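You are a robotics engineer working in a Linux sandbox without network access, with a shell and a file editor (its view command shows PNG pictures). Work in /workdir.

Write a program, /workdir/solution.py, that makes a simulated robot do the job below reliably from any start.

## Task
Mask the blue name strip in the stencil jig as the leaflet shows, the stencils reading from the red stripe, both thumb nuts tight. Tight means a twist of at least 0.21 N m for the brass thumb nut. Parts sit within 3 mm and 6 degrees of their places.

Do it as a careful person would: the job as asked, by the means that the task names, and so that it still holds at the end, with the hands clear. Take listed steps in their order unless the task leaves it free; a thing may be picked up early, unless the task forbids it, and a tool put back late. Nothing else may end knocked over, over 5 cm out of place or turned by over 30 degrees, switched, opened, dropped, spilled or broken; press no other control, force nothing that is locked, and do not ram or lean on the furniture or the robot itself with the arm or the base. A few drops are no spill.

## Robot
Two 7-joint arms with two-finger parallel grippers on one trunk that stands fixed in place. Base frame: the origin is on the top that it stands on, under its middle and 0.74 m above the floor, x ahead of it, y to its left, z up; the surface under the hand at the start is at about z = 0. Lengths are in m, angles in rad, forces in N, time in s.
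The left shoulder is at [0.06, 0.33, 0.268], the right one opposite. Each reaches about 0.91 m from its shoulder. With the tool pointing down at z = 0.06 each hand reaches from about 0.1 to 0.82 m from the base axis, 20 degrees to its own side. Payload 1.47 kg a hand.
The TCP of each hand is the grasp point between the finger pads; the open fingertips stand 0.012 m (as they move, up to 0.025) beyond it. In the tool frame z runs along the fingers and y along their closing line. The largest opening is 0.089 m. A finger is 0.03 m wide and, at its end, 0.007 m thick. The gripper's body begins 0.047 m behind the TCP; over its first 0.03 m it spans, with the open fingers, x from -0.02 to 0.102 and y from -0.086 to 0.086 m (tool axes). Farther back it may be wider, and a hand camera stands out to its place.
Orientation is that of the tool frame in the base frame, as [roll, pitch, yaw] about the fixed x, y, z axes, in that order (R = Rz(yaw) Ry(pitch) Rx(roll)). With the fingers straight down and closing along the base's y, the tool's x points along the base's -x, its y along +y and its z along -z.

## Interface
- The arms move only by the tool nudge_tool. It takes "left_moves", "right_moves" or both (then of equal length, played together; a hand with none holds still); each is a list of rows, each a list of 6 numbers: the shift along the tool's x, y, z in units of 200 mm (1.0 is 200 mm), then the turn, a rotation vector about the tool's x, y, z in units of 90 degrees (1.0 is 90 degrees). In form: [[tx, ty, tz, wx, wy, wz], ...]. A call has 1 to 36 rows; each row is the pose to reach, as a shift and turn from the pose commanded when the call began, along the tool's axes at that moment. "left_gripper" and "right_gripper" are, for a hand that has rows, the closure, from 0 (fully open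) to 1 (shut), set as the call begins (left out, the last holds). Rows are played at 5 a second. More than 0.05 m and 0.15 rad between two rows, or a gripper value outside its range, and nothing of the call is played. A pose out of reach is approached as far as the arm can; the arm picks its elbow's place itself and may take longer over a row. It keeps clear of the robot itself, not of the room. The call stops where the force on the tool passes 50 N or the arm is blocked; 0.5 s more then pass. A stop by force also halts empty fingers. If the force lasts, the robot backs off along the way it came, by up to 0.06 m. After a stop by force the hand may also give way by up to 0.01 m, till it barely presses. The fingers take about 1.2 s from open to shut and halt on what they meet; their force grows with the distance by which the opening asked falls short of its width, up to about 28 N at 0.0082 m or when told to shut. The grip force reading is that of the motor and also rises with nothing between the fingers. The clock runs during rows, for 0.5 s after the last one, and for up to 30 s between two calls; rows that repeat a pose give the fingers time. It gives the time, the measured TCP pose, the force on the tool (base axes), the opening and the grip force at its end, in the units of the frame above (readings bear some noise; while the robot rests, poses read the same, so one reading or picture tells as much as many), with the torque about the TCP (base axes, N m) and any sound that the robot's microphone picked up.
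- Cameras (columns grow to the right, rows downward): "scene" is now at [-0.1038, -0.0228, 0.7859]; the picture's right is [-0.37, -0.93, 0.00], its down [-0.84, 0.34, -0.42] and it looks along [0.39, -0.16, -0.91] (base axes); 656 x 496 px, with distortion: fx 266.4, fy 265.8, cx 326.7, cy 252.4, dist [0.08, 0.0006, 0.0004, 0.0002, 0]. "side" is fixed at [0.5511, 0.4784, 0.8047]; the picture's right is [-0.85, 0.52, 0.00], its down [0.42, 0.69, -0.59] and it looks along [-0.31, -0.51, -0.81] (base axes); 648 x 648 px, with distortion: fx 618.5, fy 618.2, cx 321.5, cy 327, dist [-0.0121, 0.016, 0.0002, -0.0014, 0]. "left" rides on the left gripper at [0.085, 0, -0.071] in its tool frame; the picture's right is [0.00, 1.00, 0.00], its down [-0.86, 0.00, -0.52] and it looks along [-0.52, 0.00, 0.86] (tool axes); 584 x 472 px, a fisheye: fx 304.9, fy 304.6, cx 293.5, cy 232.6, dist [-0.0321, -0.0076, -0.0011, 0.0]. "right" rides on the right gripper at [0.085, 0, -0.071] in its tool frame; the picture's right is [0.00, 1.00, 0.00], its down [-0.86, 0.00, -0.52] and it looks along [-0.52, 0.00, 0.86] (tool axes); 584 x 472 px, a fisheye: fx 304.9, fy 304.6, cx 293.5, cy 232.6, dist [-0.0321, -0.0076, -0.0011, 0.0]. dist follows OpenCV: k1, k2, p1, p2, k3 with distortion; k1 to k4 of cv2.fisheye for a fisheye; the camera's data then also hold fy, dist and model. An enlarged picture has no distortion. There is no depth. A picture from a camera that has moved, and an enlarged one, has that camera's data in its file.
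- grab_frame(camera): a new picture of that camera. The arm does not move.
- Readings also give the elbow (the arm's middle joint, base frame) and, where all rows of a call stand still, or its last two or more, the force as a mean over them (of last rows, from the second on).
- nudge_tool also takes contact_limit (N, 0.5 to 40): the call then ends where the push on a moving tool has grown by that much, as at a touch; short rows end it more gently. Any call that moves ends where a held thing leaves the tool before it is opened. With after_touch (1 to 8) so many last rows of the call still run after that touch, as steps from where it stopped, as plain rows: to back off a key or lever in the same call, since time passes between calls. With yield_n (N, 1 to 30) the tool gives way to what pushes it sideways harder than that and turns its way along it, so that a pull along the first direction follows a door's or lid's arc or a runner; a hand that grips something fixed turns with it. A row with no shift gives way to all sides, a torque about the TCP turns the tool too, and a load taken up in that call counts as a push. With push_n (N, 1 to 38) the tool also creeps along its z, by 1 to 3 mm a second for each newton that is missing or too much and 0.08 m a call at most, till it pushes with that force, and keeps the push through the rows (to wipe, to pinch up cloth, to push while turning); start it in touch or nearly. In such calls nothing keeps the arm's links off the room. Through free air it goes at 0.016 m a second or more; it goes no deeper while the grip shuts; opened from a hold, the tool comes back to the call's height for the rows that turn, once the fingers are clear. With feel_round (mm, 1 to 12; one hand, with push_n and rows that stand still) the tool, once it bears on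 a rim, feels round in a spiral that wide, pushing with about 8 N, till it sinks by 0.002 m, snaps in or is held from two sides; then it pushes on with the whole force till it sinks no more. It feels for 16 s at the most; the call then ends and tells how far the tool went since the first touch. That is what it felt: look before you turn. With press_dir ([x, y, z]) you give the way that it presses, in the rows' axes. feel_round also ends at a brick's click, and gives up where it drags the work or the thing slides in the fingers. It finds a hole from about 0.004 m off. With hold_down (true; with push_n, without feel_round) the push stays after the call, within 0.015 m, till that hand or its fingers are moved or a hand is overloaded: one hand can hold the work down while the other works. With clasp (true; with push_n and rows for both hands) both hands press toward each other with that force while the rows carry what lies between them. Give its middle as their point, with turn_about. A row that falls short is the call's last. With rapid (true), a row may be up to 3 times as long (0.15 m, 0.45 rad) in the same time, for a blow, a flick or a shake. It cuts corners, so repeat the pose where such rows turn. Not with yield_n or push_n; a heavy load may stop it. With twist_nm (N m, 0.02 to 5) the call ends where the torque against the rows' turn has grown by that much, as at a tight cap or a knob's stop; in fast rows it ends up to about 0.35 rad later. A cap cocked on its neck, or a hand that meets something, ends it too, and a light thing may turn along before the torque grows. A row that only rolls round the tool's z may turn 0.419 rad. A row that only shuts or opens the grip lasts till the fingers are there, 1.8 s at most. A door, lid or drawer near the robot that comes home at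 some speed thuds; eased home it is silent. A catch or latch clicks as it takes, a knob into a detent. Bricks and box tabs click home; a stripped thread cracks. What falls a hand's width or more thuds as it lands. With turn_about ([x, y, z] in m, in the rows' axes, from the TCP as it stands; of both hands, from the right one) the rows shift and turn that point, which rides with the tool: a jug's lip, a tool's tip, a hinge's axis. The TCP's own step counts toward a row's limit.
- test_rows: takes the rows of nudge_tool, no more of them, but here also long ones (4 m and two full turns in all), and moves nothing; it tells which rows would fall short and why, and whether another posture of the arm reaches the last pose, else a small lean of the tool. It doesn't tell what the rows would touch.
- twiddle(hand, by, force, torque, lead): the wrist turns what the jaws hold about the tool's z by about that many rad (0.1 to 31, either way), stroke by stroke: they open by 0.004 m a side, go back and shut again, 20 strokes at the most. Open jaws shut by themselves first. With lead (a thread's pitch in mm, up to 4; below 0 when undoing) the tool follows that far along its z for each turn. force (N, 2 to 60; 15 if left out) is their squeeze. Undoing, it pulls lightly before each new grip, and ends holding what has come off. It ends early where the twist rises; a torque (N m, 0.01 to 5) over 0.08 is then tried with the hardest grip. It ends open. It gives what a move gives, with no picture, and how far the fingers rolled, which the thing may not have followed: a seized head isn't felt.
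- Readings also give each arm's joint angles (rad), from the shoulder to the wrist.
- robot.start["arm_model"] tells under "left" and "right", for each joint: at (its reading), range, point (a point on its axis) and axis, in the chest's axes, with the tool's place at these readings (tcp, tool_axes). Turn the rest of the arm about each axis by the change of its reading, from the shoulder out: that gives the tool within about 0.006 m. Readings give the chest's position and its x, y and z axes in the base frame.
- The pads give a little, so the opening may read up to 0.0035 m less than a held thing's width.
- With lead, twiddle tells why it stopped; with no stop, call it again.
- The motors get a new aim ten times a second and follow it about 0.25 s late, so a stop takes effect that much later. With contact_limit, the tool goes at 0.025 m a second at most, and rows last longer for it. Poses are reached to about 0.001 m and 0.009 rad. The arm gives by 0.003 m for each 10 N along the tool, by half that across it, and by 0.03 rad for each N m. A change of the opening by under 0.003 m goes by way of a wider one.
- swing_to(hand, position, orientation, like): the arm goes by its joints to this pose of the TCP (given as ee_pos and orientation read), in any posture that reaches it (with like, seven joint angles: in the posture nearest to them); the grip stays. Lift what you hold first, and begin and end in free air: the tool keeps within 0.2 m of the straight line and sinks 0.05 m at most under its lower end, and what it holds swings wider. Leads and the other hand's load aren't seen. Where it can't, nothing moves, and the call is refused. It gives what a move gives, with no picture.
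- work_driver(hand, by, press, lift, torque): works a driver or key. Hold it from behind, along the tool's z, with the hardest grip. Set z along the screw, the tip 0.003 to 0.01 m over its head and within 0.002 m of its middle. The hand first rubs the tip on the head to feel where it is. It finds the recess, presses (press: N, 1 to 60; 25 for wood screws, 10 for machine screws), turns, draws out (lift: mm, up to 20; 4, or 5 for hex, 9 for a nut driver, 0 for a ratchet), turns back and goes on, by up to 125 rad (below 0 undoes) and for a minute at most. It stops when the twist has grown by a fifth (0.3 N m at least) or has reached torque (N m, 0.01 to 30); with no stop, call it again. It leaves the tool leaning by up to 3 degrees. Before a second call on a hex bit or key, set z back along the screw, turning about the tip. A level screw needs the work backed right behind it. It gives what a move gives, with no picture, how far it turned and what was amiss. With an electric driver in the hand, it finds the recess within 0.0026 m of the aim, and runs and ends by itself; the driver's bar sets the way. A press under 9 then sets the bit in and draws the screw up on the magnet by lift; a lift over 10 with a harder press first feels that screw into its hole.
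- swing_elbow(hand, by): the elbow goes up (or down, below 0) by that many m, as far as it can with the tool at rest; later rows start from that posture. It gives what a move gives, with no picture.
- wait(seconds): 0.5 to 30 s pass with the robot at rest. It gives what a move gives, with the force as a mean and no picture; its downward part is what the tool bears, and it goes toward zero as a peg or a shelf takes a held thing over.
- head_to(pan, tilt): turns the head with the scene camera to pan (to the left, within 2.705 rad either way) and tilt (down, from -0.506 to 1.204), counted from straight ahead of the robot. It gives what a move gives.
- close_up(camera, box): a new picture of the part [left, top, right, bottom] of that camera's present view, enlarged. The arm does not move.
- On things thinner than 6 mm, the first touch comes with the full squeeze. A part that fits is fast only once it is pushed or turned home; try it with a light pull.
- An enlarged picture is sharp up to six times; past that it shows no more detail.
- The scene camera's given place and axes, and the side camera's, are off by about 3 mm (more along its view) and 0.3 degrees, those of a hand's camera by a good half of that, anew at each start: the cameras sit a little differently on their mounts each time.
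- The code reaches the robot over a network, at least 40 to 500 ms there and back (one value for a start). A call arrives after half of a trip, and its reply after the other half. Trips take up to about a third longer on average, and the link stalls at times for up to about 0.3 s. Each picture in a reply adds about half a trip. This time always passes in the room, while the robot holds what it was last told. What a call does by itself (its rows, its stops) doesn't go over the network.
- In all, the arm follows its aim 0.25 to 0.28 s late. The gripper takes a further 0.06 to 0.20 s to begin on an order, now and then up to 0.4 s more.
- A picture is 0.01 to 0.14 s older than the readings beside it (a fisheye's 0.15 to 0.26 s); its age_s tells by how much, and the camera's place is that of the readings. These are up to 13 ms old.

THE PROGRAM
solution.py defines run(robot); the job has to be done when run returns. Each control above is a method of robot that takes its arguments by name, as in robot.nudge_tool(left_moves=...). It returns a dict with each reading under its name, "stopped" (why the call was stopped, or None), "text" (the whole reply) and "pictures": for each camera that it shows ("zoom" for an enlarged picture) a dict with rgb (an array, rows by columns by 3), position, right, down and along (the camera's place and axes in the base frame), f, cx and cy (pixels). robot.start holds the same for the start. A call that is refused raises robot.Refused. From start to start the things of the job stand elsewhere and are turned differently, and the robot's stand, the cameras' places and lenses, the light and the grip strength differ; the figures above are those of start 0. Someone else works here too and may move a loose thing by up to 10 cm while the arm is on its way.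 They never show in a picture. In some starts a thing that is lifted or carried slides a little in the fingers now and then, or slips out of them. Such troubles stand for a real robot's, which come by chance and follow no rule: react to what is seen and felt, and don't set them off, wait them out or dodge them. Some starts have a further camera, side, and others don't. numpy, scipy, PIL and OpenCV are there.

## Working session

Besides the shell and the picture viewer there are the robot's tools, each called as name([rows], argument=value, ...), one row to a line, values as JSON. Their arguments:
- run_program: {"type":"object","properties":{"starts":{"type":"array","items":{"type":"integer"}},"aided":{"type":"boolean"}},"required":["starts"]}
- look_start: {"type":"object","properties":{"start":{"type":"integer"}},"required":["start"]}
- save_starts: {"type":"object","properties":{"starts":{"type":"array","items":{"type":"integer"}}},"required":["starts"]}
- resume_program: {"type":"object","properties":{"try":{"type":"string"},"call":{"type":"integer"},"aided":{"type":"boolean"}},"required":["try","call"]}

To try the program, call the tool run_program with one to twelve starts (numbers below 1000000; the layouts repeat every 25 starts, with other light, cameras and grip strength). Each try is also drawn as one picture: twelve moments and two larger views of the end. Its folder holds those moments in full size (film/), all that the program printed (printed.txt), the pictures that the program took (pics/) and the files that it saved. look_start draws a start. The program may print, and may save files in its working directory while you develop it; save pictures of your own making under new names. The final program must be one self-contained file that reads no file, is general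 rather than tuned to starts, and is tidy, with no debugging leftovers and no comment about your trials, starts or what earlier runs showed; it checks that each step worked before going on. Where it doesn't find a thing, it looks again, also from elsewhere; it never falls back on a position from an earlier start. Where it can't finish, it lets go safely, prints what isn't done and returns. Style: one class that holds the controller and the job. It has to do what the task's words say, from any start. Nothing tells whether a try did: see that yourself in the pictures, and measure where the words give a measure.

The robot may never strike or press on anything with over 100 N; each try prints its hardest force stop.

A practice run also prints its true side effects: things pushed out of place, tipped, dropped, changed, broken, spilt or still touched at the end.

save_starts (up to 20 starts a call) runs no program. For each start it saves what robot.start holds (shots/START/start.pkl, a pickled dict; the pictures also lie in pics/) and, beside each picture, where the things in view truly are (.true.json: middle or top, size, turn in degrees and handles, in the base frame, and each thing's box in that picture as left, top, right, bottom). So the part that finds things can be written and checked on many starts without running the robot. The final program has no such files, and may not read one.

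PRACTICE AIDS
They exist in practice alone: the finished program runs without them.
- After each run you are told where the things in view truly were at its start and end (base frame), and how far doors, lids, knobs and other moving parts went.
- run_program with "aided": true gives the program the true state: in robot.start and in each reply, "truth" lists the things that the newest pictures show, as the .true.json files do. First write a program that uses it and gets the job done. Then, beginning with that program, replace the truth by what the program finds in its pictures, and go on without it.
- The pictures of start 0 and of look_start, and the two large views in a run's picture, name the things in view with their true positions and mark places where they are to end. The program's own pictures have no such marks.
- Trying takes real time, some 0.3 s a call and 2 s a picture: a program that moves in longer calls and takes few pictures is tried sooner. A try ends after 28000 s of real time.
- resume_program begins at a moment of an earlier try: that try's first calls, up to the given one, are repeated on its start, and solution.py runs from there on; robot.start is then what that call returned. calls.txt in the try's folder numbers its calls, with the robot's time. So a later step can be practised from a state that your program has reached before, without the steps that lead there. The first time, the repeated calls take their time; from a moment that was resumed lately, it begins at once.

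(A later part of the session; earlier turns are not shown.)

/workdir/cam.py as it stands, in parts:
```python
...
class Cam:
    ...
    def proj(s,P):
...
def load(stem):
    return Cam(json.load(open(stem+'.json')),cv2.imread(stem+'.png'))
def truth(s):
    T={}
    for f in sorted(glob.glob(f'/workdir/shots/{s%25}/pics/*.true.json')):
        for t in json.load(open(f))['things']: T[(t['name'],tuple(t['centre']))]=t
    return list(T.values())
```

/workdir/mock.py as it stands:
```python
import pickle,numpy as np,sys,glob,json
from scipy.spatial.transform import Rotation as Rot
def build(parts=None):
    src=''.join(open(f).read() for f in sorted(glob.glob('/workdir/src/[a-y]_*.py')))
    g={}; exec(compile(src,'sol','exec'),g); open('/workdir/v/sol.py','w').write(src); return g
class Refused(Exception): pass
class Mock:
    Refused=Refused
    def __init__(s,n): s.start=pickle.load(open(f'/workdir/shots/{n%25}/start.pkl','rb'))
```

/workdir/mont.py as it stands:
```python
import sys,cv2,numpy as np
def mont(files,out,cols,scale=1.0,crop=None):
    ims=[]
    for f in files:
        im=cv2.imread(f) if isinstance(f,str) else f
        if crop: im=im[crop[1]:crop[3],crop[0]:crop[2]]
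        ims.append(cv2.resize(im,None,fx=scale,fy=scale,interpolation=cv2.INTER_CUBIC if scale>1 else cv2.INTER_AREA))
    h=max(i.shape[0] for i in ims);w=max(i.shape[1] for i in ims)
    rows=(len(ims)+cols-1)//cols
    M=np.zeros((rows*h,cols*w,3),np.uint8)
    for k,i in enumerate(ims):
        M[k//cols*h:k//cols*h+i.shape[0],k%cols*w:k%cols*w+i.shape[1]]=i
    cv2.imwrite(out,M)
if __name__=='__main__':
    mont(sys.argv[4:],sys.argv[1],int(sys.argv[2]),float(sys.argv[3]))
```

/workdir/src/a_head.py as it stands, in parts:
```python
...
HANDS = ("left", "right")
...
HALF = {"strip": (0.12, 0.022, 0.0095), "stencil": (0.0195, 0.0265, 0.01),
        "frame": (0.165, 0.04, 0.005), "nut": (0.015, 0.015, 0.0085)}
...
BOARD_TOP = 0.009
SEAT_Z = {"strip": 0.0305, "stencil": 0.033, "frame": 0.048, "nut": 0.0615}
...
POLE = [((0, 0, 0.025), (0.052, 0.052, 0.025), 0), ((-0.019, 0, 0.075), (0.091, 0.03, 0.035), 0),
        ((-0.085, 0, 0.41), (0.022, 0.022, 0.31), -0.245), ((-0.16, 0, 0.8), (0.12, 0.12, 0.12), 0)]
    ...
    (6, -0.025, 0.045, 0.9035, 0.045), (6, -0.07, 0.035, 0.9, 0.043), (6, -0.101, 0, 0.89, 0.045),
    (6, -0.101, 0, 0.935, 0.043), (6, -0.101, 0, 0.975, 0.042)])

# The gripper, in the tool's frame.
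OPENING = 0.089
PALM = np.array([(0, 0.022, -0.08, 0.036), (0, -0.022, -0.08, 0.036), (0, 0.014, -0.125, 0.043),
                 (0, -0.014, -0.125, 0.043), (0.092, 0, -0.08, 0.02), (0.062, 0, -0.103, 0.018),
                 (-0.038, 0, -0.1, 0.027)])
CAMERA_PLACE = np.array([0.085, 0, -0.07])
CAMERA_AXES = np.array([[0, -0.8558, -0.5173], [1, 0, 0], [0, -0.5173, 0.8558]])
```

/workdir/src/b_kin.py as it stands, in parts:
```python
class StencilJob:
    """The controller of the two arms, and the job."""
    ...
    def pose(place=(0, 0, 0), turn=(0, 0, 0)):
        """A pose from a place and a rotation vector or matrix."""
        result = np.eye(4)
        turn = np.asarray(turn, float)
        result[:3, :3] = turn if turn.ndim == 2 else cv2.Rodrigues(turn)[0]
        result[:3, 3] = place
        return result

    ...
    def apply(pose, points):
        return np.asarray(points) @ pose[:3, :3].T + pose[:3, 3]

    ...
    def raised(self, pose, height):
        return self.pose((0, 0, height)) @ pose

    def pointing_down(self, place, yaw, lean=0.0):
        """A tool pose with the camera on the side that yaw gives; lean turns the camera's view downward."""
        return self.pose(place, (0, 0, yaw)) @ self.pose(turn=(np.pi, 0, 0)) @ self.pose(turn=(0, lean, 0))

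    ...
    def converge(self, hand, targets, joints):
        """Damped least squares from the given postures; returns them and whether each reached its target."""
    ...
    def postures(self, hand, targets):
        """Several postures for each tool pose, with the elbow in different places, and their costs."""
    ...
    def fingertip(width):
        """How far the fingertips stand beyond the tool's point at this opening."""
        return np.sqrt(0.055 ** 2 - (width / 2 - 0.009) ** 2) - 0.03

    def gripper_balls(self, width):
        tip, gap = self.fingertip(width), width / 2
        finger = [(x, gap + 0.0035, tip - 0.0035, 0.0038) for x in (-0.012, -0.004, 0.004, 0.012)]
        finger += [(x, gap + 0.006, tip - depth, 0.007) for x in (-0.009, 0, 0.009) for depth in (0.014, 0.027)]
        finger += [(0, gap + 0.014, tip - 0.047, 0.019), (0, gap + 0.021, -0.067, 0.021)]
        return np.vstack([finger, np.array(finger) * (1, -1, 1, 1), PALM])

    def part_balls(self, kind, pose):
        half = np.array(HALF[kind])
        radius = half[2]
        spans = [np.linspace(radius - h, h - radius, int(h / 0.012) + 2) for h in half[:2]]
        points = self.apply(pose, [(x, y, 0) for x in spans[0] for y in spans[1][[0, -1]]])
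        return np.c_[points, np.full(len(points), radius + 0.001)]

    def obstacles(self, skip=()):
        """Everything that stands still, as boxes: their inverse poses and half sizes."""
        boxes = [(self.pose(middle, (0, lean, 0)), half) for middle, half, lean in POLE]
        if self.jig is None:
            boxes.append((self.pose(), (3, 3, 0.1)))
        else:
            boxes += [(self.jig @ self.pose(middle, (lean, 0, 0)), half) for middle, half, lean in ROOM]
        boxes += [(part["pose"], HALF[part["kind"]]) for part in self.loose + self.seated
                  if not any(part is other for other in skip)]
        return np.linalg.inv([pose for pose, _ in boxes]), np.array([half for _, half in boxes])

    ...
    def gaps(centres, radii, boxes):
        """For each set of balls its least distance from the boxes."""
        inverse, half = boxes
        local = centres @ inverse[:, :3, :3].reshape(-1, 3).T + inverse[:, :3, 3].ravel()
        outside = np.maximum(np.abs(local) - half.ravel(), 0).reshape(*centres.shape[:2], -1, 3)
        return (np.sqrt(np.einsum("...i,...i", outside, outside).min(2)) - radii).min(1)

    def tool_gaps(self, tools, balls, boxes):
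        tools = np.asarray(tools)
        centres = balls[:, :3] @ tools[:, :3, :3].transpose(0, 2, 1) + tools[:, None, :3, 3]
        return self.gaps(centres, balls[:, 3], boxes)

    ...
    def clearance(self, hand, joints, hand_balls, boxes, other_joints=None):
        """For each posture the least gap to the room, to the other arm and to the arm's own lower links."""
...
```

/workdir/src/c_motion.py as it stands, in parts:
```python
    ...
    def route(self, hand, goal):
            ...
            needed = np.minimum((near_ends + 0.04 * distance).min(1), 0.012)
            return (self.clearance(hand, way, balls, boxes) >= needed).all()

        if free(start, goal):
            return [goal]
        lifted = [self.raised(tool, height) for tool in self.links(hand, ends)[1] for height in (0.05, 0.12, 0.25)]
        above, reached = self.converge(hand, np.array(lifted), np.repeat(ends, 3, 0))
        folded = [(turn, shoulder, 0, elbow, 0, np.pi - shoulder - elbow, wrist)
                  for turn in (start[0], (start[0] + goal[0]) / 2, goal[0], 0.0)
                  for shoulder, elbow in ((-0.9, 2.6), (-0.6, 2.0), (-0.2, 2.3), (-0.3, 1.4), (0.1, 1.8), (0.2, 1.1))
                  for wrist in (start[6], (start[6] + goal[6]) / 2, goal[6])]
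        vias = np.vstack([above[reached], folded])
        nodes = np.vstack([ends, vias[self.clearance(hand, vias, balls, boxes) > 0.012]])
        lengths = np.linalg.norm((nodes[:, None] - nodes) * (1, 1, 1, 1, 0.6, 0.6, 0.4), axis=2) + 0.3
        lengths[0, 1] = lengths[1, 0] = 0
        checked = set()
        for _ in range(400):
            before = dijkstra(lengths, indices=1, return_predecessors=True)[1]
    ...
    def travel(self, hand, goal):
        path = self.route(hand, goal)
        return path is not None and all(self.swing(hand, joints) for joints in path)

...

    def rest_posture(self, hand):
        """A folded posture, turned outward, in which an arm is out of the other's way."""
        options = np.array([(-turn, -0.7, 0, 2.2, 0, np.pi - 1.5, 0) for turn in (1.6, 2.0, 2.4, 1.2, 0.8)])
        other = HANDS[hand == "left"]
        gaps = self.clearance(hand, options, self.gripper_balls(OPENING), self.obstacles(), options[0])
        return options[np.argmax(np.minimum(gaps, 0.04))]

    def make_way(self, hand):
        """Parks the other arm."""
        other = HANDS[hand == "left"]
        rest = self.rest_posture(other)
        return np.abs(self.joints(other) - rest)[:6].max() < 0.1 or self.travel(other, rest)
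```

```bash
cd /workdir/src && python3 - <<'EOF'
s=open('c_motion.py').read()
i=s.index('    def rest_posture')
s=s[:i]+'''    def make_way(self, hand):
        """Parks the other arm."""
        other = HANDS[hand == "left"]
        return np.abs(self.joints(other) - PARKED).max() < 0.1 or self.travel(other, PARKED)

    def free_postures(self, hand, tools, balls, boxes):
        """For each tool pose the best posture that touches nothing once the other arm is parked, and its cost."""
        joints, cost = self.postures(hand, tools)
        found = np.isfinite(cost)
        if found.any():
            gap = self.clearance(hand, joints[found], balls, boxes, PARKED)
            limbs = self.clearance(hand, joints[found], PALM, boxes, PARKED)
            cost[found] += np.where(gap > 0.0005, 40 * np.maximum(0, 0.025 - limbs), np.inf)
        best = np.arange(len(cost)), cost.argmin(1)
        return joints[best], cost[best]

    def effort(self, hand, joints):
        return 0.15 * np.abs(joints - self.joints(hand)).max(-1)
'''
s=s.replace('''for shoulder, elbow in ((-0.9, 2.6), (-0.6, 2.0), (-0.2, 2.3), (-0.3, 1.4), (0.1, 1.8), (0.2, 1.1))''','''for shoulder, elbow in ((-0.9, 2.6), (-0.6, 2.0), (-0.2, 2.3), (-0.35, 0.9), (0.1, 1.8), (0, 1.2))''')
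s=s.replace('''for turn in (start[0], (start[0] + goal[0]) / 2, goal[0], 0.0)''','''for turn in (start[0], (start[0] + goal[0]) / 2, goal[0], 0.2)''')
open('c_motion.py','w').write(s)
s=open('a_head.py').read()
s=s.replace('''# The gripper, in the tool's frame.''','''PARKED = np.array([-2.8, -0.35, 0, 0.9, 0, 2.59, 0])

# The gripper, in the tool's frame.''').replace('''(6, -0.101, 0, 0.975, 0.042)])

PARKED''','''(6, -0.101, 0, 0.975, 0.042)])
PARKED''')
open('a_head.py','w').write(s)
s=open('b_kin.py').read()
s=s.replace('''            boxes.append((self.pose(), (3, 3, 0.1)))''','''            boxes += [(self.pose(), (3, 3, 0.1)), (self.pose((1.45, 0, 0)), (1, 3, 0.29))]''')
open('b_kin.py','w').write(s)
EOF
cat > d_pictures.py <<'EOF'

    # ------------------------------------------------------------------ pictures

    def view(self, camera, picture):
        """A picture with its camera's data, ready for use."""
        axes = Rotation.from_matrix(np.array([picture["right"], picture["down"], picture["along"]]).T).as_matrix()
        rgb = cv2.GaussianBlur(np.asarray(picture["rgb"], np.float32), (0, 0), 0.8)
        return {"camera": camera, "given": self.pose(picture["position"], axes), "log": np.log(rgb + 8),
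                "focal": np.array([picture["f"], picture.get("fy", picture["f"])]),
                "centre": np.array([picture["cx"], picture["cy"]]), "size": np.array(rgb.shape[1::-1]),
                "model": picture.get("model"), "dist": picture.get("dist"),
                "opening": self.state.get(camera + "_grip_width")}

    def eye(self, view):
        """The pose of the camera that took a view."""
        return view["given"] @ self.mount.get(view["camera"], np.eye(4))

    @staticmethod
    def pixels(view, local):
        """Where points, given in the camera's frame, lie in the picture."""
        k = view["dist"]
        radius = np.hypot(local[..., 0], local[..., 1]) + 1e-9
        angle = np.arctan2(radius, local[..., 2])
        if view["model"] == "fisheye":
            angle = np.minimum(angle, 1.5)
            reach = angle * (1 + k[0] * angle ** 2 + k[1] * angle ** 4 + k[2] * angle ** 6)
        else:
            reach = np.tan(np.minimum(angle, 1.4))
            if view["model"] == "radial":
                reach = reach * (1 + k[0] * reach ** 2 + k[1] * reach ** 4)
        return local[..., :2] * (reach / radius)[..., None] * view["focal"] + view["centre"]

    def project(self, view, points):
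        return self.pixels(view, self.apply(np.linalg.inv(self.eye(view)), points))

    def photo(self, camera):
        time.sleep(0.3)
        return self.view(camera, self.robot.grab_frame(camera=camera)["pictures"][camera])

    def zoom(self, camera, points):
        """An enlarged picture of the part of a hand camera's view that holds these points."""
        whole = self.view(camera, self.robot.start["pictures"][camera])
        whole["given"] = self.tool(camera) @ self.pose(CAMERA_PLACE, CAMERA_AXES)
        spots = self.project(whole, points)
        side = np.ptp(spots, axis=0).max() + 12
        if side > 330:
            return self.photo(camera)
        side = max(side, 90)
        corner = np.clip((spots.min(0) + spots.max(0) - side) / 2, 0, whole["size"] - side - 1)
        time.sleep(0.3)
        reply = self.robot.close_up(camera=camera, box=[int(v) for v in (*corner, *(corner + side))])
        return self.view(camera, reply["pictures"]["zoom"])

    def look_at(self, point, distance, hands=HANDS, yaws=None):
        """Brings a hand's camera to where it sees a point from above; returns that hand, or None."""
        yaws = np.arange(12) * np.pi / 6 if yaws is None else yaws
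        boxes, choices = self.obstacles(), []
        for penalty, lean, slant in ((0, 0.25, 0.2), (0.3, 0, 0.45), (1.0, -0.25, 0.7), (0.8, 0.54, -0.15)):
            sight = np.array([-np.sin(slant + lean), 0, np.cos(slant + lean)])
            line = CAMERA_PLACE + np.arange(0.03, distance - 0.07, 0.02)[:, None] * sight
            balls = np.vstack([self.gripper_balls(OPENING) + (0, 0, 0, 0.015), np.c_[line, np.full(len(line), 0.02)]])
            back = self.pose(-CAMERA_PLACE - distance * sight)
            tools = [self.pointing_down(point, yaw, lean) @ back for yaw in yaws]
            for hand in hands:
                joints, cost = self.free_postures(hand, tools, balls, boxes)
                cost = cost + penalty + self.effort(hand, joints)
                choices += [(c, hand, q) for c, q in zip(cost, joints) if np.isfinite(c)]
        for _, hand, joints in sorted(choices, key=lambda choice: choice[0])[:4]:
            if self.make_way(hand) and self.travel(hand, joints):
                return hand
        return None
EOF
cat > g_plan.py <<'EOF'

    # ------------------------------------------------------------------ choosing a grip

    def grip(self, across, toward, tips, half_width):
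        """A grip in the part's frame: the closing line, the fingers' direction and the fingertips' place."""
        axes = np.c_[np.cross(across, toward), across, toward]
        return {"tool": self.pose(tips - self.fingertip(2 * half_width) * toward, axes), "width": 2 * half_width}

    def square_grips(self, kind):
        """Grips from straight above a part, with which it can be put into the jig, the deepest first."""
        half = HALF[kind]
        depths = {"strip": (0.008, 0.006), "stencil": (0.0095, 0.007), "frame": (0.0095, 0.0075, 0.0055),
                  "nut": (0.011, 0.008)}[kind]
        # A long part is taken off its middle, so that the hand's camera sees one of its ends.
        offset = {"strip": 0.02, "frame": 0.03}.get(kind, 0)
        grips = []
        for rank, depth in enumerate(depths):
            for yaw in np.arange(12) * np.pi / 6 if kind == "nut" else (0, np.pi):
                ahead = np.array([np.cos(yaw), np.sin(yaw), 0])
                grip = self.grip(np.cross(ahead, (0, 0, 1)), np.array([0, 0, -1.0]),
                                 offset * ahead + (0, 0, half[2] - depth), half[1])
                grips.append({**grip, "cost": 0.5 * rank})
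        return grips

    def slanted_grips(self, part):
        """Grips across any level axis of a part, from above or aslant, with which it can be moved or turned."""
        half, down = HALF[part["kind"]], -part["pose"][2, :3]
        axes = [(np.eye(3)[i], half[i]) for i in range(3) if half[i] < 0.041]
        if part["kind"] == "nut" and abs(down[2]) < 0.8:
            axes = [(np.cross(down, (0, 0, 1)) / np.hypot(*down[:2]), half[0])]
        elif part["kind"] == "nut":
            axes = [(np.array([np.cos(yaw), np.sin(yaw), 0]), half[0]) for yaw in np.arange(4) * np.pi / 4]
        elif part["kind"] == "stencil":
            axes = axes[:2]
        grips = []
        for axis, half_width in axes:
            if abs(axis @ down) > 0.65:
                continue
            toward = down - axis * (axis @ down)
            toward /= np.linalg.norm(toward)
            # Across its narrow way only the plate of a stencil can be gripped.
            middle = np.array([0, 0, 0.005 if part["kind"] == "stencil" and axis[0] else 0])
            for slant, side, (rank, depth) in itertools.product(
                    (0, 0.3, -0.3, 0.6, -0.6, 0.9, -0.9), (1, -1), enumerate((0.004, 0.0, -0.004))):
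                way = Rotation.from_rotvec(slant * axis).apply(toward)
                grip = self.grip(side * axis, way, middle + depth * way, half_width)
                grips.append({**grip, "cost": abs(slant) + 0.5 * rank + 0.6 * axis[0] * (part["kind"] == "stencil")})
        return grips

    def takeable(self, part, grips):
        """Those grips with which a hand gets round the part where it lies, each with hand, opening and posture."""
        boxes, result = self.obstacles([part]), []
        retreat = 0.17 if HALF[part["kind"]][0] > 0.1 else 0.08
        for width in {grip["width"] for grip in grips}:
            left = [grip for grip in grips if grip["width"] == width]
            for penalty, opening in ((0, min(width + 0.018, OPENING)), (0.6, min(width + 0.008, OPENING))):
                balls = np.vstack([self.gripper_balls(opening), self.gripper_balls(width)])
                tools = np.array([part["pose"] @ grip["tool"] for grip in left]).reshape(-1, 4, 4)
                fits = self.tool_gaps(tools, balls, boxes) > 0.001 if left else np.zeros(0, bool)
                for hand in HANDS if fits.any() else ():
                    joints, cost = self.free_postures(hand, tools[fits], balls, boxes)
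                    above, reached = self.converge(hand, tools[fits] @ self.pose((0, 0, -retreat)), joints)
                    for share in (0.3, 0.65, 1):
                        reached &= self.clearance(hand, joints + share * (above - joints), balls, boxes, PARKED) > 0.001
                    cost = cost + penalty + self.effort(hand, above)
                    result += [{**grip, "hand": hand, "opening": opening, "above": q, "cost": grip["cost"] + c}
                               for grip, q, c, good in zip(itertools.compress(left, fits), above, cost, reached)
                               if good and np.isfinite(c)]
                left = list(itertools.compress(left, ~fits))
        return sorted(result, key=lambda grip: grip["cost"])

    def best_set_down(self, part, options):
        """Of some (grip, pose of the part, extra cost) the cheapest that the grip's hand can reach, or None."""
        boxes, plans = self.obstacles([part]), []
        for hand, width in {(grip["hand"], grip["width"]) for grip, _, _ in options}:
            mine = [option for option in options if (option[0]["hand"], option[0]["width"]) == (hand, width)]
            tools = np.array([goal @ grip["tool"] for grip, goal, _ in mine])
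            balls = self.gripper_balls(min(width + 0.01, OPENING))
            joints, cost = self.free_postures(hand, tools, balls, boxes)
            plans += [{**grip, "goal": goal, "there": q, "cost": grip["cost"] + extra + c}
                      for (grip, goal, extra), q, c in zip(mine, joints, cost) if np.isfinite(c)]
        return min(plans, key=lambda plan: plan["cost"], default=None)

    def plan_direct(self, part, seats):
        """A grip with which one hand takes the part and puts it on one of its seats, or None."""
        if part["pose"][2, 2] < 0.8:
            return None
        grips = self.takeable(part, self.square_grips(part["kind"]))
        return self.best_set_down(part, [(grip, seat, 0) for grip in grips[:16] for seat in seats])

    def free_spots(self, part, seats):
        """Open places on the board from which a hand can bring the part to its seat, the nearest first."""
        spots = [(x, y, BOARD_TOP) for x in np.linspace(-0.3, 0.3, 13) for y in (-0.12, -0.06, 0, 0.06, 0.11)]
        spots = self.apply(self.jig, spots)
        boxes = self.obstacles([part])
        room = self.gaps(spots[:, None], 0, (boxes[0][len(POLE) + 2:], boxes[1][len(POLE) + 2:]))
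        spots, room = spots[room > 0.044], room[room > 0.044]
        grip, usable = self.square_grips(part["kind"])[0], np.zeros(len(spots), bool)
        balls = self.gripper_balls(grip["width"])
        for hand in HANDS if len(spots) else ():
            if self.free_postures(hand, [seat @ grip["tool"] for seat in seats], PALM, boxes)[1].min() < 3:
                tools = [self.pointing_down(spot + (0, 0, 0.05), yaw) for spot in spots for yaw in (1.57, -1.57)]
                usable |= self.free_postures(hand, tools, balls, boxes)[1].reshape(-1, 2).min(1) < 0.8
        order = np.argsort(np.linalg.norm(spots - part["pose"][:3, 3], axis=1) - 8 * np.minimum(room, 0.08))
        return spots[order][usable[order]]

    def plan_detour(self, part, seats):
        """A grip with which the part is brought to an open place, and turned upright or toward that, or None."""
        up = part["pose"][2, :3]
        tilt = np.arccos(np.clip(up[2], -1, 1))
        hinge = np.cross(up, (0, 0, 1)) if tilt < 2.8 else np.array([0, 1.0, 0])
        hinge = hinge / (np.linalg.norm(hinge) + 1e-9)
        settles = {"stencil": 0.4, "nut": 0.6, "strip": 0.85, "frame": 0.85}[part["kind"]]
        leans = [0] if tilt < 0.6 else [0, settles / 2, settles] if tilt < 2 else [1.3, -1.3, 1.6, -1.6]
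        grips = self.takeable(part, self.slanted_grips(part))
        spots = self.free_spots(part, seats)
        boxes, options = self.obstacles([part]), []
        for grip, lean in itertools.product(grips, leans):
            turned = self.pose(turn=lean * hinge)
            tool = turned @ grip["tool"]
            fingers = self.gripper_balls(grip["width"])
            drop = (self.apply(tool, fingers[:, :3])[:, 2] - fingers[:, 3]).min() - 0.002
            height = np.abs(turned[2, :3]) @ HALF[part["kind"]]
            if tool[2, 2] < -0.5 and -drop < height + 0.006:
                cost = 1.5 * abs(lean) - 2 * tool[2, 2] * -1 + 2 + 100 * max(0, -drop - height)
                options.append((grip["cost"] + cost, grip, self.raised(turned, max(height, -drop)), cost))
        options = sorted(options, key=lambda option: option[0])
        chosen = [option for hand in HANDS for option in [o for o in options if o[1]["hand"] == hand][:3]]
        for first in range(0, len(spots), 4):
            goals = [(grip, self.pose(spot, (0, 0, yaw)) @ turned, cost + 0.3 * abs(np.cos(yaw)))
                     for _, grip, turned, cost in chosen for spot in spots[first:first + 4]
                     for yaw in np.arange(8) * np.pi / 4]
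            goals = [goal for goal in goals if self.tool_gaps(
                [self.raised(goal[1], 0.003)], self.part_balls(part["kind"], np.eye(4)), boxes)[0] > 0]
            plan = self.best_set_down(part, goals)
            if plan is not None:
                return plan
        return None

    def seats(self, kind, name, x):
        """The poses in which a part is rightly placed at x along the jig."""
        turns = 4 if kind == "nut" else 2 if kind != "stencil" or name == "zero" else 1
        return [self.jig @ self.pose((x, 0, SEAT_Z[kind]), (0, 0, 2 * np.pi * i / turns)) for i in range(turns)]
EOF
cd /workdir && cat > tr.py <<'EOF'
import numpy as np
from cam import truth
NAMES={'blue name strip':('strip','strip'),'black clamp frame':('frame','frame'),'brass thumb nut':('nut','nut')}
def parts(J,things):
    out=[];jig=None
    for t in things:
        n=t['name']
        if n=='stencil jig': jig=J.pose((t['centre'][0],t['centre'][1],0),(0,0,np.radians(t['yaw'])))
        elif n in NAMES or n.endswith(' stencil'):
            kind,name=NAMES.get(n,('stencil',n.split()[0]))
            P=J.pose(t['centre'],(0,0,np.radians(t['yaw'])))
            if t['tilt']>60: P=P@J.pose(turn=(0,np.radians(t['tilt']),0))
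            out.append({'kind':kind,'name':name,'pose':P,'tilt':t['tilt']})
    return jig,out
EOF
cat > t2.py <<'EOF'
from mock import *
from tr import *
import time
np.set_printoptions(precision=2,suppress=True,linewidth=150)
g=build()
for s in range(25):
    J=g['StencilJob'](Mock(s)); J.jig,J.loose=parts(J,truth(s)); t=time.time(); line=[]
    order=[('strip',0)]+[(n,-0.1+0.04*k) for k,n in enumerate(g['LEAFLET'])]+[('frame',0),('nut',-0.146),('nut',0.146)]
    for name,x in order:
        p=[p for p in J.loose if p['name']==name][0]; seats=J.seats(p['kind'],name,x)
        if p['kind']=='frame': p['pose'][2,3]=max(p['pose'][2,3],0.016)
        pl=J.plan_direct(p,seats)
        if pl is None or pl['cost']>2.5:
            d=J.plan_detour(p,seats)
            line.append(f"\n    [{name} {p['pose'][:3,3]} direct {pl and round(pl['cost'],1)} detour "+(f"{d['hand'][0]} {d['cost']:.1f} w{d['width']} z{(p['pose']@d['tool'])[:3,2]} -> {d['goal'][:3,3]} up {d['goal'][2,2]:.2f}" if d else 'NONE')+']')
        else: line.append(f"{pl['hand'][0]}{pl['cost']:.1f}")
        J.loose=[o for o in J.loose if o is not p]; p['pose']=seats[0]; J.seated.append(p)
    print(s,f'{time.time()-t:.1f}s',' '.join(line))
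EOF
python3 t2.py
```

```text
0 2.1s l0.4 r0.6 r0.6 l0.3 r1.0 
    [letter [0.11 0.22 0.01] direct None detour r 1.3 w0.053 z[ 0.22  0.19 -0.96] -> [0.2  0.14 0.02] up 1.00] l0.4 r1.2 r1.6 l0.3
1 1.8s r0.4 l1.8 r0.6 
    [zero [0.19 0.31 0.01] direct None detour r 1.4 w0.053 z[-0.07  0.29 -0.96] -> [0.25 0.29 0.02] up 1.00] r0.4 l0.6 l0.6 r0.4 r0.3 l0.3
2 2.0s l0.4 r0.4 r0.4 r0.4 l0.4 r0.6 r0.5 r0.5 r0.4 
    [nut [ 0.15 -0.25  0.01] direct None detour l 1.4 w0.03 z[-0.29 -0.02 -0.96] -> [ 0.25 -0.21  0.02] up 1.00]
3 2.8s r0.5 l0.5 l0.8 r0.4 
    [zero [0.13 0.01 0.01] direct None detour l 1.7 w0.039 z[-0.29  0.06 -0.96] -> [0.25 0.09 0.02] up 1.00] l1.5 r0.4 r0.4 l0.5 
    [nut [ 0.17 -0.24  0.01] direct None detour l 1.1 w0.03 z[-0.27  0.11 -0.96] -> [ 0.25 -0.21  0.02] up 1.00]
4 3.6s r0.9 
    [arrow [ 0.03 -0.45  0.01] direct None detour r 2.9 w0.039 z[ 0.36  0.44 -0.83] -> [ 0.2  -0.71  0.02] up 1.00] 
    [one [ 0.18 -0.22  0.02] direct None detour l 0.3 w0.053 z[ 0.  0. -1.] -> [ 0.43 -0.26  0.02] up 1.00] r1.9 
    [zero [ 0.21 -0.38  0.02] direct None detour l 2.1 w0.053 z[ 0.1  -0.56 -0.83] -> [ 0.43 -0.36  0.02] up 1.00] 
    [letter [ 0.11 -0.48  0.01] direct None detour r 2.5 w0.053 z[-0.22  0.2  -0.96] -> [ 0.2  -0.71  0.02] up 1.00] r0.8 r0.4 r1.1 r0.2
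5 1.1s l0.4 l0.4 r0.4 r0.5 r0.5 l0.5 r1.0 r0.4 r0.3 r0.6
6 1.8s l0.5 r2.1 r0.4 l0.5 
    [zero [0.21 0.27 0.02] direct None detour r 0.9 w0.053 z[ 0.18  0.23 -0.96] -> [0.26 0.24 0.02] up 1.00] r0.6 r0.9 r1.6 r0.3 
    [nut [ 0.14 -0.15  0.01] direct None detour l 2.4 w0.03 z[-0. -0. -1.] -> [ 0.2  -0.11  0.02] up 0.83]
7 1.1s l0.4 l0.6 r0.5 l0.5 r0.5 r0.5 r0.6 
    [frame [ 0.24 -0.43  0.02] direct 2.9 detour r 2.9 w0.08 z[-0.3   0.01 -0.96] -> [ 0.37 -0.41  0.01] up 1.00] l0.4 l0.3
8 0.9s l0.4 r0.4 l0.4 r0.4 r0.7 l0.6 l0.3 r0.5 l0.4 l0.4
9 1.8s r0.4 r0.5 
    [one [0.45 0.43 0.02] direct None detour l 2.1 w0.053 z[-0.01 -0.56 -0.83] -> [0.38 0.29 0.02] up 0.98] r0.9 l0.9 l0.4 l1.0 l0.5 r0.3 
    [nut [ 0.09 -0.05  0.01] direct None detour l 1.7 w0.03 z[-0.29  0.07 -0.96] -> [ 0.2  -0.11  0.02] up 1.00]
10 0.8s r0.4 l1.6 l0.8 r0.4 l1.3 r0.4 r0.6 r0.4 l0.3 r0.3
11 2.5s r0.4 r0.8 l0.6 
    [zero [0.08 0.09 0.01] direct None detour r 1.3 w0.053 z[ 0.14 -0.26 -0.96] -> [0.25 0.24 0.02] up 1.00] l1.1 r0.4 
    [star [0.27 0.37 0.01] direct 3.2 detour r 1.4 w0.053 z[-0.07  0.29 -0.96] -> [0.25 0.29 0.02] up 1.00] r1.0 l0.4 l0.4
12 2.1s r0.4 
    [arrow [0.23 0.46 0.01] direct 3.1 detour l 2.0 w0.053 z[-0.27 -0.11 -0.96] -> [0.31 0.29 0.02] up 1.00] l0.5 l0.5 
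    [zero [0.22 0.33 0.02] direct None detour r 0.9 w0.053 z[-0.24  0.17 -0.96] -> [0.25 0.34 0.02] up 1.00] l0.4 l1.4 r0.8 r0.3 r0.4
13 2.0s l0.4 
    [arrow [0.04 0.21 0.01] direct None detour r 2.2 w0.039 z[ 0.03  0.29 -0.96] -> [ 0.2  -0.06  0.02] up 1.00] l0.6 r0.4 r0.5 r0.5 l0.8 r0.6 r0.3 
    [nut [ 0.14 -0.27  0.01] direct None detour NONE]
14 1.9s l0.5 r0.6 r0.4 r0.4 r0.5 l0.6 l0.4 r0.4 
    [nut [ 0.22 -0.3   0.02] direct None detour l 1.1 w0.03 z[-0.25 -0.16 -0.96] -> [ 0.37 -0.36  0.02] up 1.00] l0.4
15 2.0s l0.4 r0.4 r0.4 l0.4 l0.5 l0.6 r0.5 r0.6 r0.9 
    [nut [ 0.21 -0.28  0.02] direct None detour l 1.2 w0.03 z[-0.29  0.05 -0.96] -> [ 0.25 -0.31  0.02] up 1.00]
16 0.9s r0.5 r0.6 l0.4 r0.4 r0.4 r0.5 l0.6 r0.4 l0.9 l0.3
17 2.3s l1.7 l0.3 l0.7 l0.8 
    [zero [ 0.04 -0.15  0.01] direct None detour l 1.2 w0.053 z[ 0.  0. -1.] -> [ 0.25 -0.06  0.02] up 1.00] r1.7 r0.8 r0.9 
    [nut [ 0.21 -0.41  0.02] direct None detour l 1.6 w0.03 z[-0.08 -0.29 -0.96] -> [ 0.25 -0.36  0.02] up 1.00] r2.0
18 1.5s r0.4 r0.9 
    [one [0.22 0.32 0.02] direct None detour r 1.2 w0.053 z[-0.29  0.03 -0.96] -> [0.25 0.24 0.02] up 1.00] r0.3 r0.4 l0.6 r0.4 r0.4 l0.4 l0.4
19 0.8s l0.4 r0.6 r0.6 r0.5 l0.3 r0.5 l0.5 r0.4 l0.3 l0.3
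20 0.9s l0.4 l0.6 r0.4 r0.7 l0.3 l0.8 l0.5 r2.0 r1.4 r1.3
21 2.6s l0.4 r0.6 r0.4 
    [zero [0.18 0.27 0.01] direct None detour r 1.4 w0.053 z[-0.21  0.21 -0.96] -> [0.25 0.19 0.02] up 1.00] r0.7 
    [letter [0.13 0.01 0.01] direct None detour l 1.8 w0.039 z[-0.29  0.06 -0.96] -> [0.31 0.19 0.02] up 1.00] l0.5 r0.6 
    [nut [ 0.16 -0.32  0.01] direct None detour l 2.3 w0.03 z[-0.12 -0.27 -0.96] -> [ 0.37 -0.36  0.02] up 1.00] l0.4
22 1.6s r0.4 r0.4 
    [one [0.22 0.33 0.01] direct None detour r 1.4 w0.053 z[-0.15  0.25 -0.96] -> [0.25 0.29 0.02] up 1.00] r0.4 l0.4 l1.4 l0.6 l0.9 l0.9 r0.3
23 1.4s l0.4 r0.7 l0.7 l0.5 
    [zero [0.21 0.3  0.01] direct None detour r 1.4 w0.053 z[ 0.    0.3  -0.96] -> [0.25 0.29 0.02] up 1.00] r0.7 l0.6 r1.3 l0.3 l0.3
24 2.5s l0.4 r0.6 
    [one [ 0.09 -0.04  0.01] direct None detour l 2.0 w0.053 z[-0.29  0.05 -0.96] -> [0.2  0.09 0.02] up 1.00] l0.4 r1.0 l1.2 r1.4 r1.6 l0.4 
    [nut [ 0.11 -0.23  0.01] direct None detour l 1.5 w0.03 z[-0.29  0.03 -0.96] -> [ 0.2  -0.26  0.02] up 1.00]
```

```bash
cd /workdir && cat > t3.py <<'EOF'
from mock import *
from tr import *
np.set_printoptions(precision=2,suppress=True,linewidth=150)
g=build()
s=13
J=g['StencilJob'](Mock(s)); J.jig,J.loose=parts(J,truth(s))
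p=[p for p in J.loose if p['name']=='nut'][0]; print(p)
for yaw in range(0,180,20):
    p['pose']=J.pose(p['pose'][:3,3],(0,0,np.radians(yaw)))@J.pose(turn=(0,np.pi/2,0))
    G=J.takeable(p,J.slanted_grips(p)); d=J.plan_detour(p,J.seats('nut','nut',0.146))
    print(yaw,len(G),[(x['hand'][0],round(x['cost'],1),(p['pose']@x['tool'])[:3,2]) for x in G[:3]], d and d['cost'])
EOF
python3 t3.py; python3 - <<'EOF'
import sys; sys.path.insert(0,'/workdir')
from cam import *
from mont import mont
ims=[]
for s,p in((13,(0.141,-0.27,0.015)),(6,(0.141,-0.148,0.015))):
    for c in('scene','side','right','left'):
        C=load(f'/workdir/shots/{s}/pics/000_{c}'); u,v=C.proj(p).astype(int)
        if 30<u<C.img.shape[1]-30 and 30<v<C.img.shape[0]-30: ims.append(C.img[v-30:v+30,u-30:u+30]); print(s,c,C.R[:,2])
mont(ims,'/workdir/v/a.png',4,4)
EOF
```

```text
{'kind': 'nut', 'name': 'nut', 'pose': array([[ 0.39,  0.92,  0.  ,  0.46],
       [-0.92,  0.39,  0.  , -0.29],
       [ 0.  ,  0.  ,  1.  ,  0.02],
       [ 0.  ,  0.  ,  0.  ,  1.  ]]), 'tilt': 0}
0 28 [('l', np.float64(0.8), array([ 0.3 ,  0.  , -0.96])), ('l', np.float64(1.1), array([ 0.3 ,  0.  , -0.96])), ('r', np.float64(1.1), array([ 0.3 ,  0.  , -0.96]))] 4.132051667958992
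20 20 [('r', np.float64(1.0), array([ 0.28,  0.1 , -0.96])), ('r', np.float64(1.5), array([ 0.28,  0.1 , -0.96])), ('r', np.float64(1.5), array([-0.,  0., -1.]))] 4.596677690764842
40 19 [('r', np.float64(0.9), array([ 0.23,  0.19, -0.96])), ('r', np.float64(1.0), array([-0.,  0., -1.])), ('r', np.float64(1.1), array([-0.,  0., -1.]))] 3.494576492320814
60 24 [('r', np.float64(0.3), array([-0., -0., -1.])), ('r', np.float64(0.8), array([-0., -0., -1.])), ('r', np.float64(0.9), array([-0., -0., -1.]))] 2.6767949612446467
80 36 [('r', np.float64(0.3), array([-0., -0., -1.])), ('l', np.float64(0.7), array([-0.05, -0.29, -0.96])), ('r', np.float64(0.8), array([-0.05, -0.29, -0.96]))] 2.588674864453819
100 36 [('r', np.float64(0.4), array([ 0., -0., -1.])), ('l', np.float64(0.7), array([ 0.05, -0.29, -0.96])), ('r', np.float64(0.7), array([ 0., -0., -1.]))] 2.595353683487854
120 36 [('r', np.float64(0.4), array([-0., -0., -1.])), ('r', np.float64(0.7), array([-0., -0., -1.])), ('l', np.float64(0.7), array([ 0.15, -0.26, -0.96]))] 2.646294724487582
140 36 [('r', np.float64(0.4), array([ 0., -0., -1.])), ('r', np.float64(0.6), array([ 0., -0., -1.])), ('l', np.float64(0.8), array([ 0.23, -0.19, -0.96]))] 2.6509487800126723
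160 32 [('r', np.float64(0.5), array([-0., -0., -1.])), ('l', np.float64(0.8), array([ 0.28, -0.1 , -0.96])), ('r', np.float64(0.8), array([-0., -0., -1.]))] 2.436151625094109
13 scene [-0.16311449 -0.57592501 -0.80106432]
13 side [ 0.36339457  0.17097616 -0.91581196]
6 scene [-0.14052304 -0.66090223 -0.73719843]
6 side [ 0.31127718 -0.20682135 -0.92754053]
```

```bash
cd /workdir && sed -i "s/if p\['name'\]=='nut'\]\[0\]/if p['name']=='nut' and p['tilt']>60][0]/" t3.py && python3 t3.py | cut -c1-260
```

```text
{'kind': 'nut', 'name': 'nut', 'pose': array([[ 0.  ,  1.  ,  0.09,  0.14],
       [-0.  ,  0.09, -1.  , -0.27],
       [-1.  ,  0.  ,  0.  ,  0.01],
       [ 0.  ,  0.  ,  0.  ,  1.  ]]), 'tilt': 90}
0 11 [('l', np.float64(1.6), array([-0.3 ,  0.  , -0.96])), ('l', np.float64(1.7), array([-0.56,  0.  , -0.83])), ('l', np.float64(2.0), array([-0.56,  0.  , -0.83]))] 2.8899330556666936
20 6 [('l', np.float64(2.1), array([-0.28, -0.1 , -0.96])), ('l', np.float64(2.6), array([-0.28, -0.1 , -0.96])), ('l', np.float64(2.9), array([-0.53, -0.19, -0.83]))] 3.652205608775423
40 6 [('l', np.float64(2.2), array([-0.23, -0.19, -0.96])), ('l', np.float64(2.7), array([-0.23, -0.19, -0.96])), ('l', np.float64(3.0), array([-0.43, -0.36, -0.83]))] 3.743709091053345
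60 6 [('l', np.float64(2.3), array([-0.15, -0.26, -0.96])), ('l', np.float64(2.8), array([-0.15, -0.26, -0.96])), ('l', np.float64(2.8), array([-0.28, -0.49, -0.83]))] 3.8299388196642536
80 6 [('l', np.float64(2.5), array([-0.05, -0.29, -0.96])), ('l', np.float64(2.7), array([-0.1 , -0.56, -0.83])), ('l', np.float64(3.0), array([-0.05, -0.29, -0.96]))] 3.9516611939509683
100 6 [('l', np.float64(2.4), array([ 0.05, -0.29, -0.96])), ('l', np.float64(2.4), array([ 0.1 , -0.56, -0.83])), ('l', np.float64(2.9), array([ 0.05, -0.29, -0.96]))] 3.7098206482678164
120 1 [('r', np.float64(4.6), array([ 0.28, -0.49, -0.83]))] 6.132449532439949
140 2 [('r', np.float64(4.2), array([-0.43,  0.36, -0.83])), ('r', np.float64(4.6), array([-0.43,  0.36, -0.83]))] None
160 2 [('r', np.float64(3.5), array([-0.53,  0.19, -0.83])), ('r', np.float64(3.7), array([-0.53,  0.19, -0.83]))] None
```

View /workdir/v/a.png

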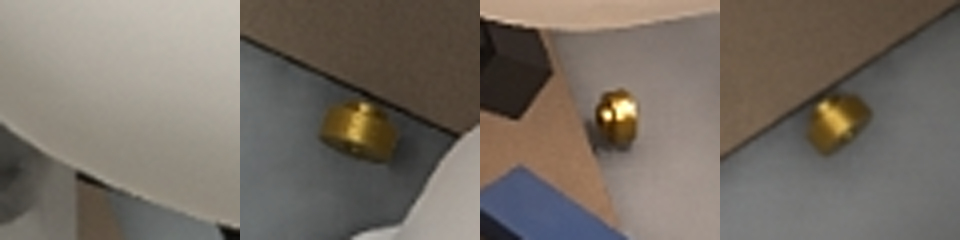

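```bash
cd /workdir && python3 - <<'EOF'
s=open('src/g_plan.py').read()
old=s[s.index('        grips = []\n        for rank, depth in enumerate(depths)'):s.index('    def slanted_grips')]
new='''        options = [(0, depth, 0.5 * rank) for rank, depth in enumerate(depths)]
        if kind == "stencil":
            options += [(0.3, 0.007, 1.0), (-0.3, 0.007, 1.0)]
        grips = []
        for slant, depth, cost in options:
            for yaw in np.arange(12) * np.pi / 6 if kind == "nut" else (0, np.pi):
                ahead = np.array([np.cos(yaw), np.sin(yaw), 0])
                grip = self.grip(np.cross(ahead, (0, 0, 1)), np.sin(slant) * ahead - (0, 0, np.cos(slant)),
                                 offset * ahead + (0, 0, half[2] - depth), half[1])
                grips.append({**grip, "cost": cost})
        return grips

'''
s=s.replace(old,new)
open('src/g_plan.py','w').write(s)
EOF
cat > tail_collect.py <<'EOF'

import pickle
NAMES={'blue name strip':('strip','strip'),'black clamp frame':('frame','frame'),'brass thumb nut':('nut','nut')}
class Rec:
    def __init__(s,r): s.r=r; s.start=r.start; s.Refused=r.Refused; s.T={}; s.note(r.start); s.pics=[]; s.tag=None
    def note(s,x):
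        for t in x.get('truth') or []: s.T[(t['name'],tuple(np.round(t['centre'][:2],2)))]=t
    def __getattr__(s,n):
        def f(**k):
            try: x=getattr(s.r,n)(**k)
            except s.Refused as e: print('REFUSED',n,str(e)[:150]); raise
            s.note(x)
            if x.get('stopped'): print('STOP',n,x['stopped'][:100])
            if n in('grab_frame','close_up'):
                for c,p in x['pictures'].items():
                    p=dict(p); p['rgb']=cv2.imencode('.png',p['rgb'])[1]
                    s.pics.append({'tag':s.tag,'camera':k['camera'],'pic':p,'tool':s.job.tool(k['camera']) if k['camera'] in HANDS else None,'q':{h:s.job.joints(h) for h in HANDS},'w':s.job.state.get(k['camera']+'_grip_width')})
            return x
        return f
def run(robot):
    np.set_printoptions(precision=3,suppress=True,linewidth=150)
    R=Rec(robot); J=StencilJob(R); R.job=J
    def update():
        J.loose=[]
        for t in R.T.values():
            n=t['name']
            if n=='stencil jig': J.jig=J.pose((t['centre'][0],t['centre'][1],0),(0,0,np.radians(t['yaw'])))
            elif n in NAMES or n.endswith(' stencil'):
                kind,name=NAMES.get(n,('stencil',n.split()[0]))
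                P=J.pose(t['centre'],(0,0,np.radians(t['yaw'])))
                if kind=='frame': P[2,3]=max(P[2,3],0.016)
                J.loose.append({'kind':kind,'name':name,'pose':P,'t':t})
    def corners(p): return J.apply(p['pose'],np.array(list(itertools.product((-1,1),repeat=3)))*(np.array(HALF[p['kind']])+0.012))
    try:
        update()
        for k,pt in enumerate([(-0.25,-0.06,0),(0.25,-0.06,0)]):
            P=J.apply(J.jig,pt); h=J.look_at(P,0.5,yaws=[0,0.4,-0.4,np.pi,2.7,-2.7])
            if h is None: print('no survey',k); continue
            R.tag=('survey',k); J.photo(h); update()
            for p in J.loose:
                if p['kind'] in('stencil','nut') and (J.apply(np.linalg.inv(J.jig),p['pose'][:3,3])[0]>0)==k:
                    R.tag=('far',p['t']); J.zoom(h,corners(p))
        R.tag=('scene',); J.photo('scene')
        for h in HANDS[::-1]:
            for k,yaws in enumerate(([0,0.3,-0.3],[np.pi,2.8,-2.8,2.5,-2.5],[1.57,-1.57])):
                if J.look_at(J.apply(J.jig,(0,0,0.02)),0.22,[h],yaws): R.tag=('jig',k); J.photo(h)
                else: print('no jig view',h,k)
        jobs=[]
        for p in J.loose:
            G=J.takeable(p,J.square_grips(p['kind'])) or J.takeable(p,J.slanted_grips(p))
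            if G: jobs.append((G[0]['hand'],p['pose'][1,3],G[0],p))
            else: print('no grip',p['name'])
        for h,_,g,p in sorted(jobs,key=lambda j:j[:2]):
            if not(J.make_way(h) and J.travel(h,g['above'])): print('no route',p['name'],h); continue
            R.tag=('near',p['t']); J.zoom(h,corners(p))
            if p['t']['tilt']>60 or p['kind']=='frame':
                for yaws in([0,0.5,-0.5,np.pi],[1.57,-1.57,1.1,-1.1,2,-2]):
                    h2=J.look_at(p['pose'][:3,3],0.25 if p['kind']=='frame' else 0.17,HANDS,yaws)
                    if h2: R.tag=('look',p['t']); J.zoom(h2,corners(p))
        print('done',J.state['time_s'],len(R.pics))
    finally:
        pickle.dump({'pics':R.pics,'truth':list(R.T.values()),'start':{k:v for k,v in robot.start.items()}},open('data.pkl','wb'))
EOF
cat src/[a-y]_*.py tail_collect.py > solution.py
```

```text
(no output)
```

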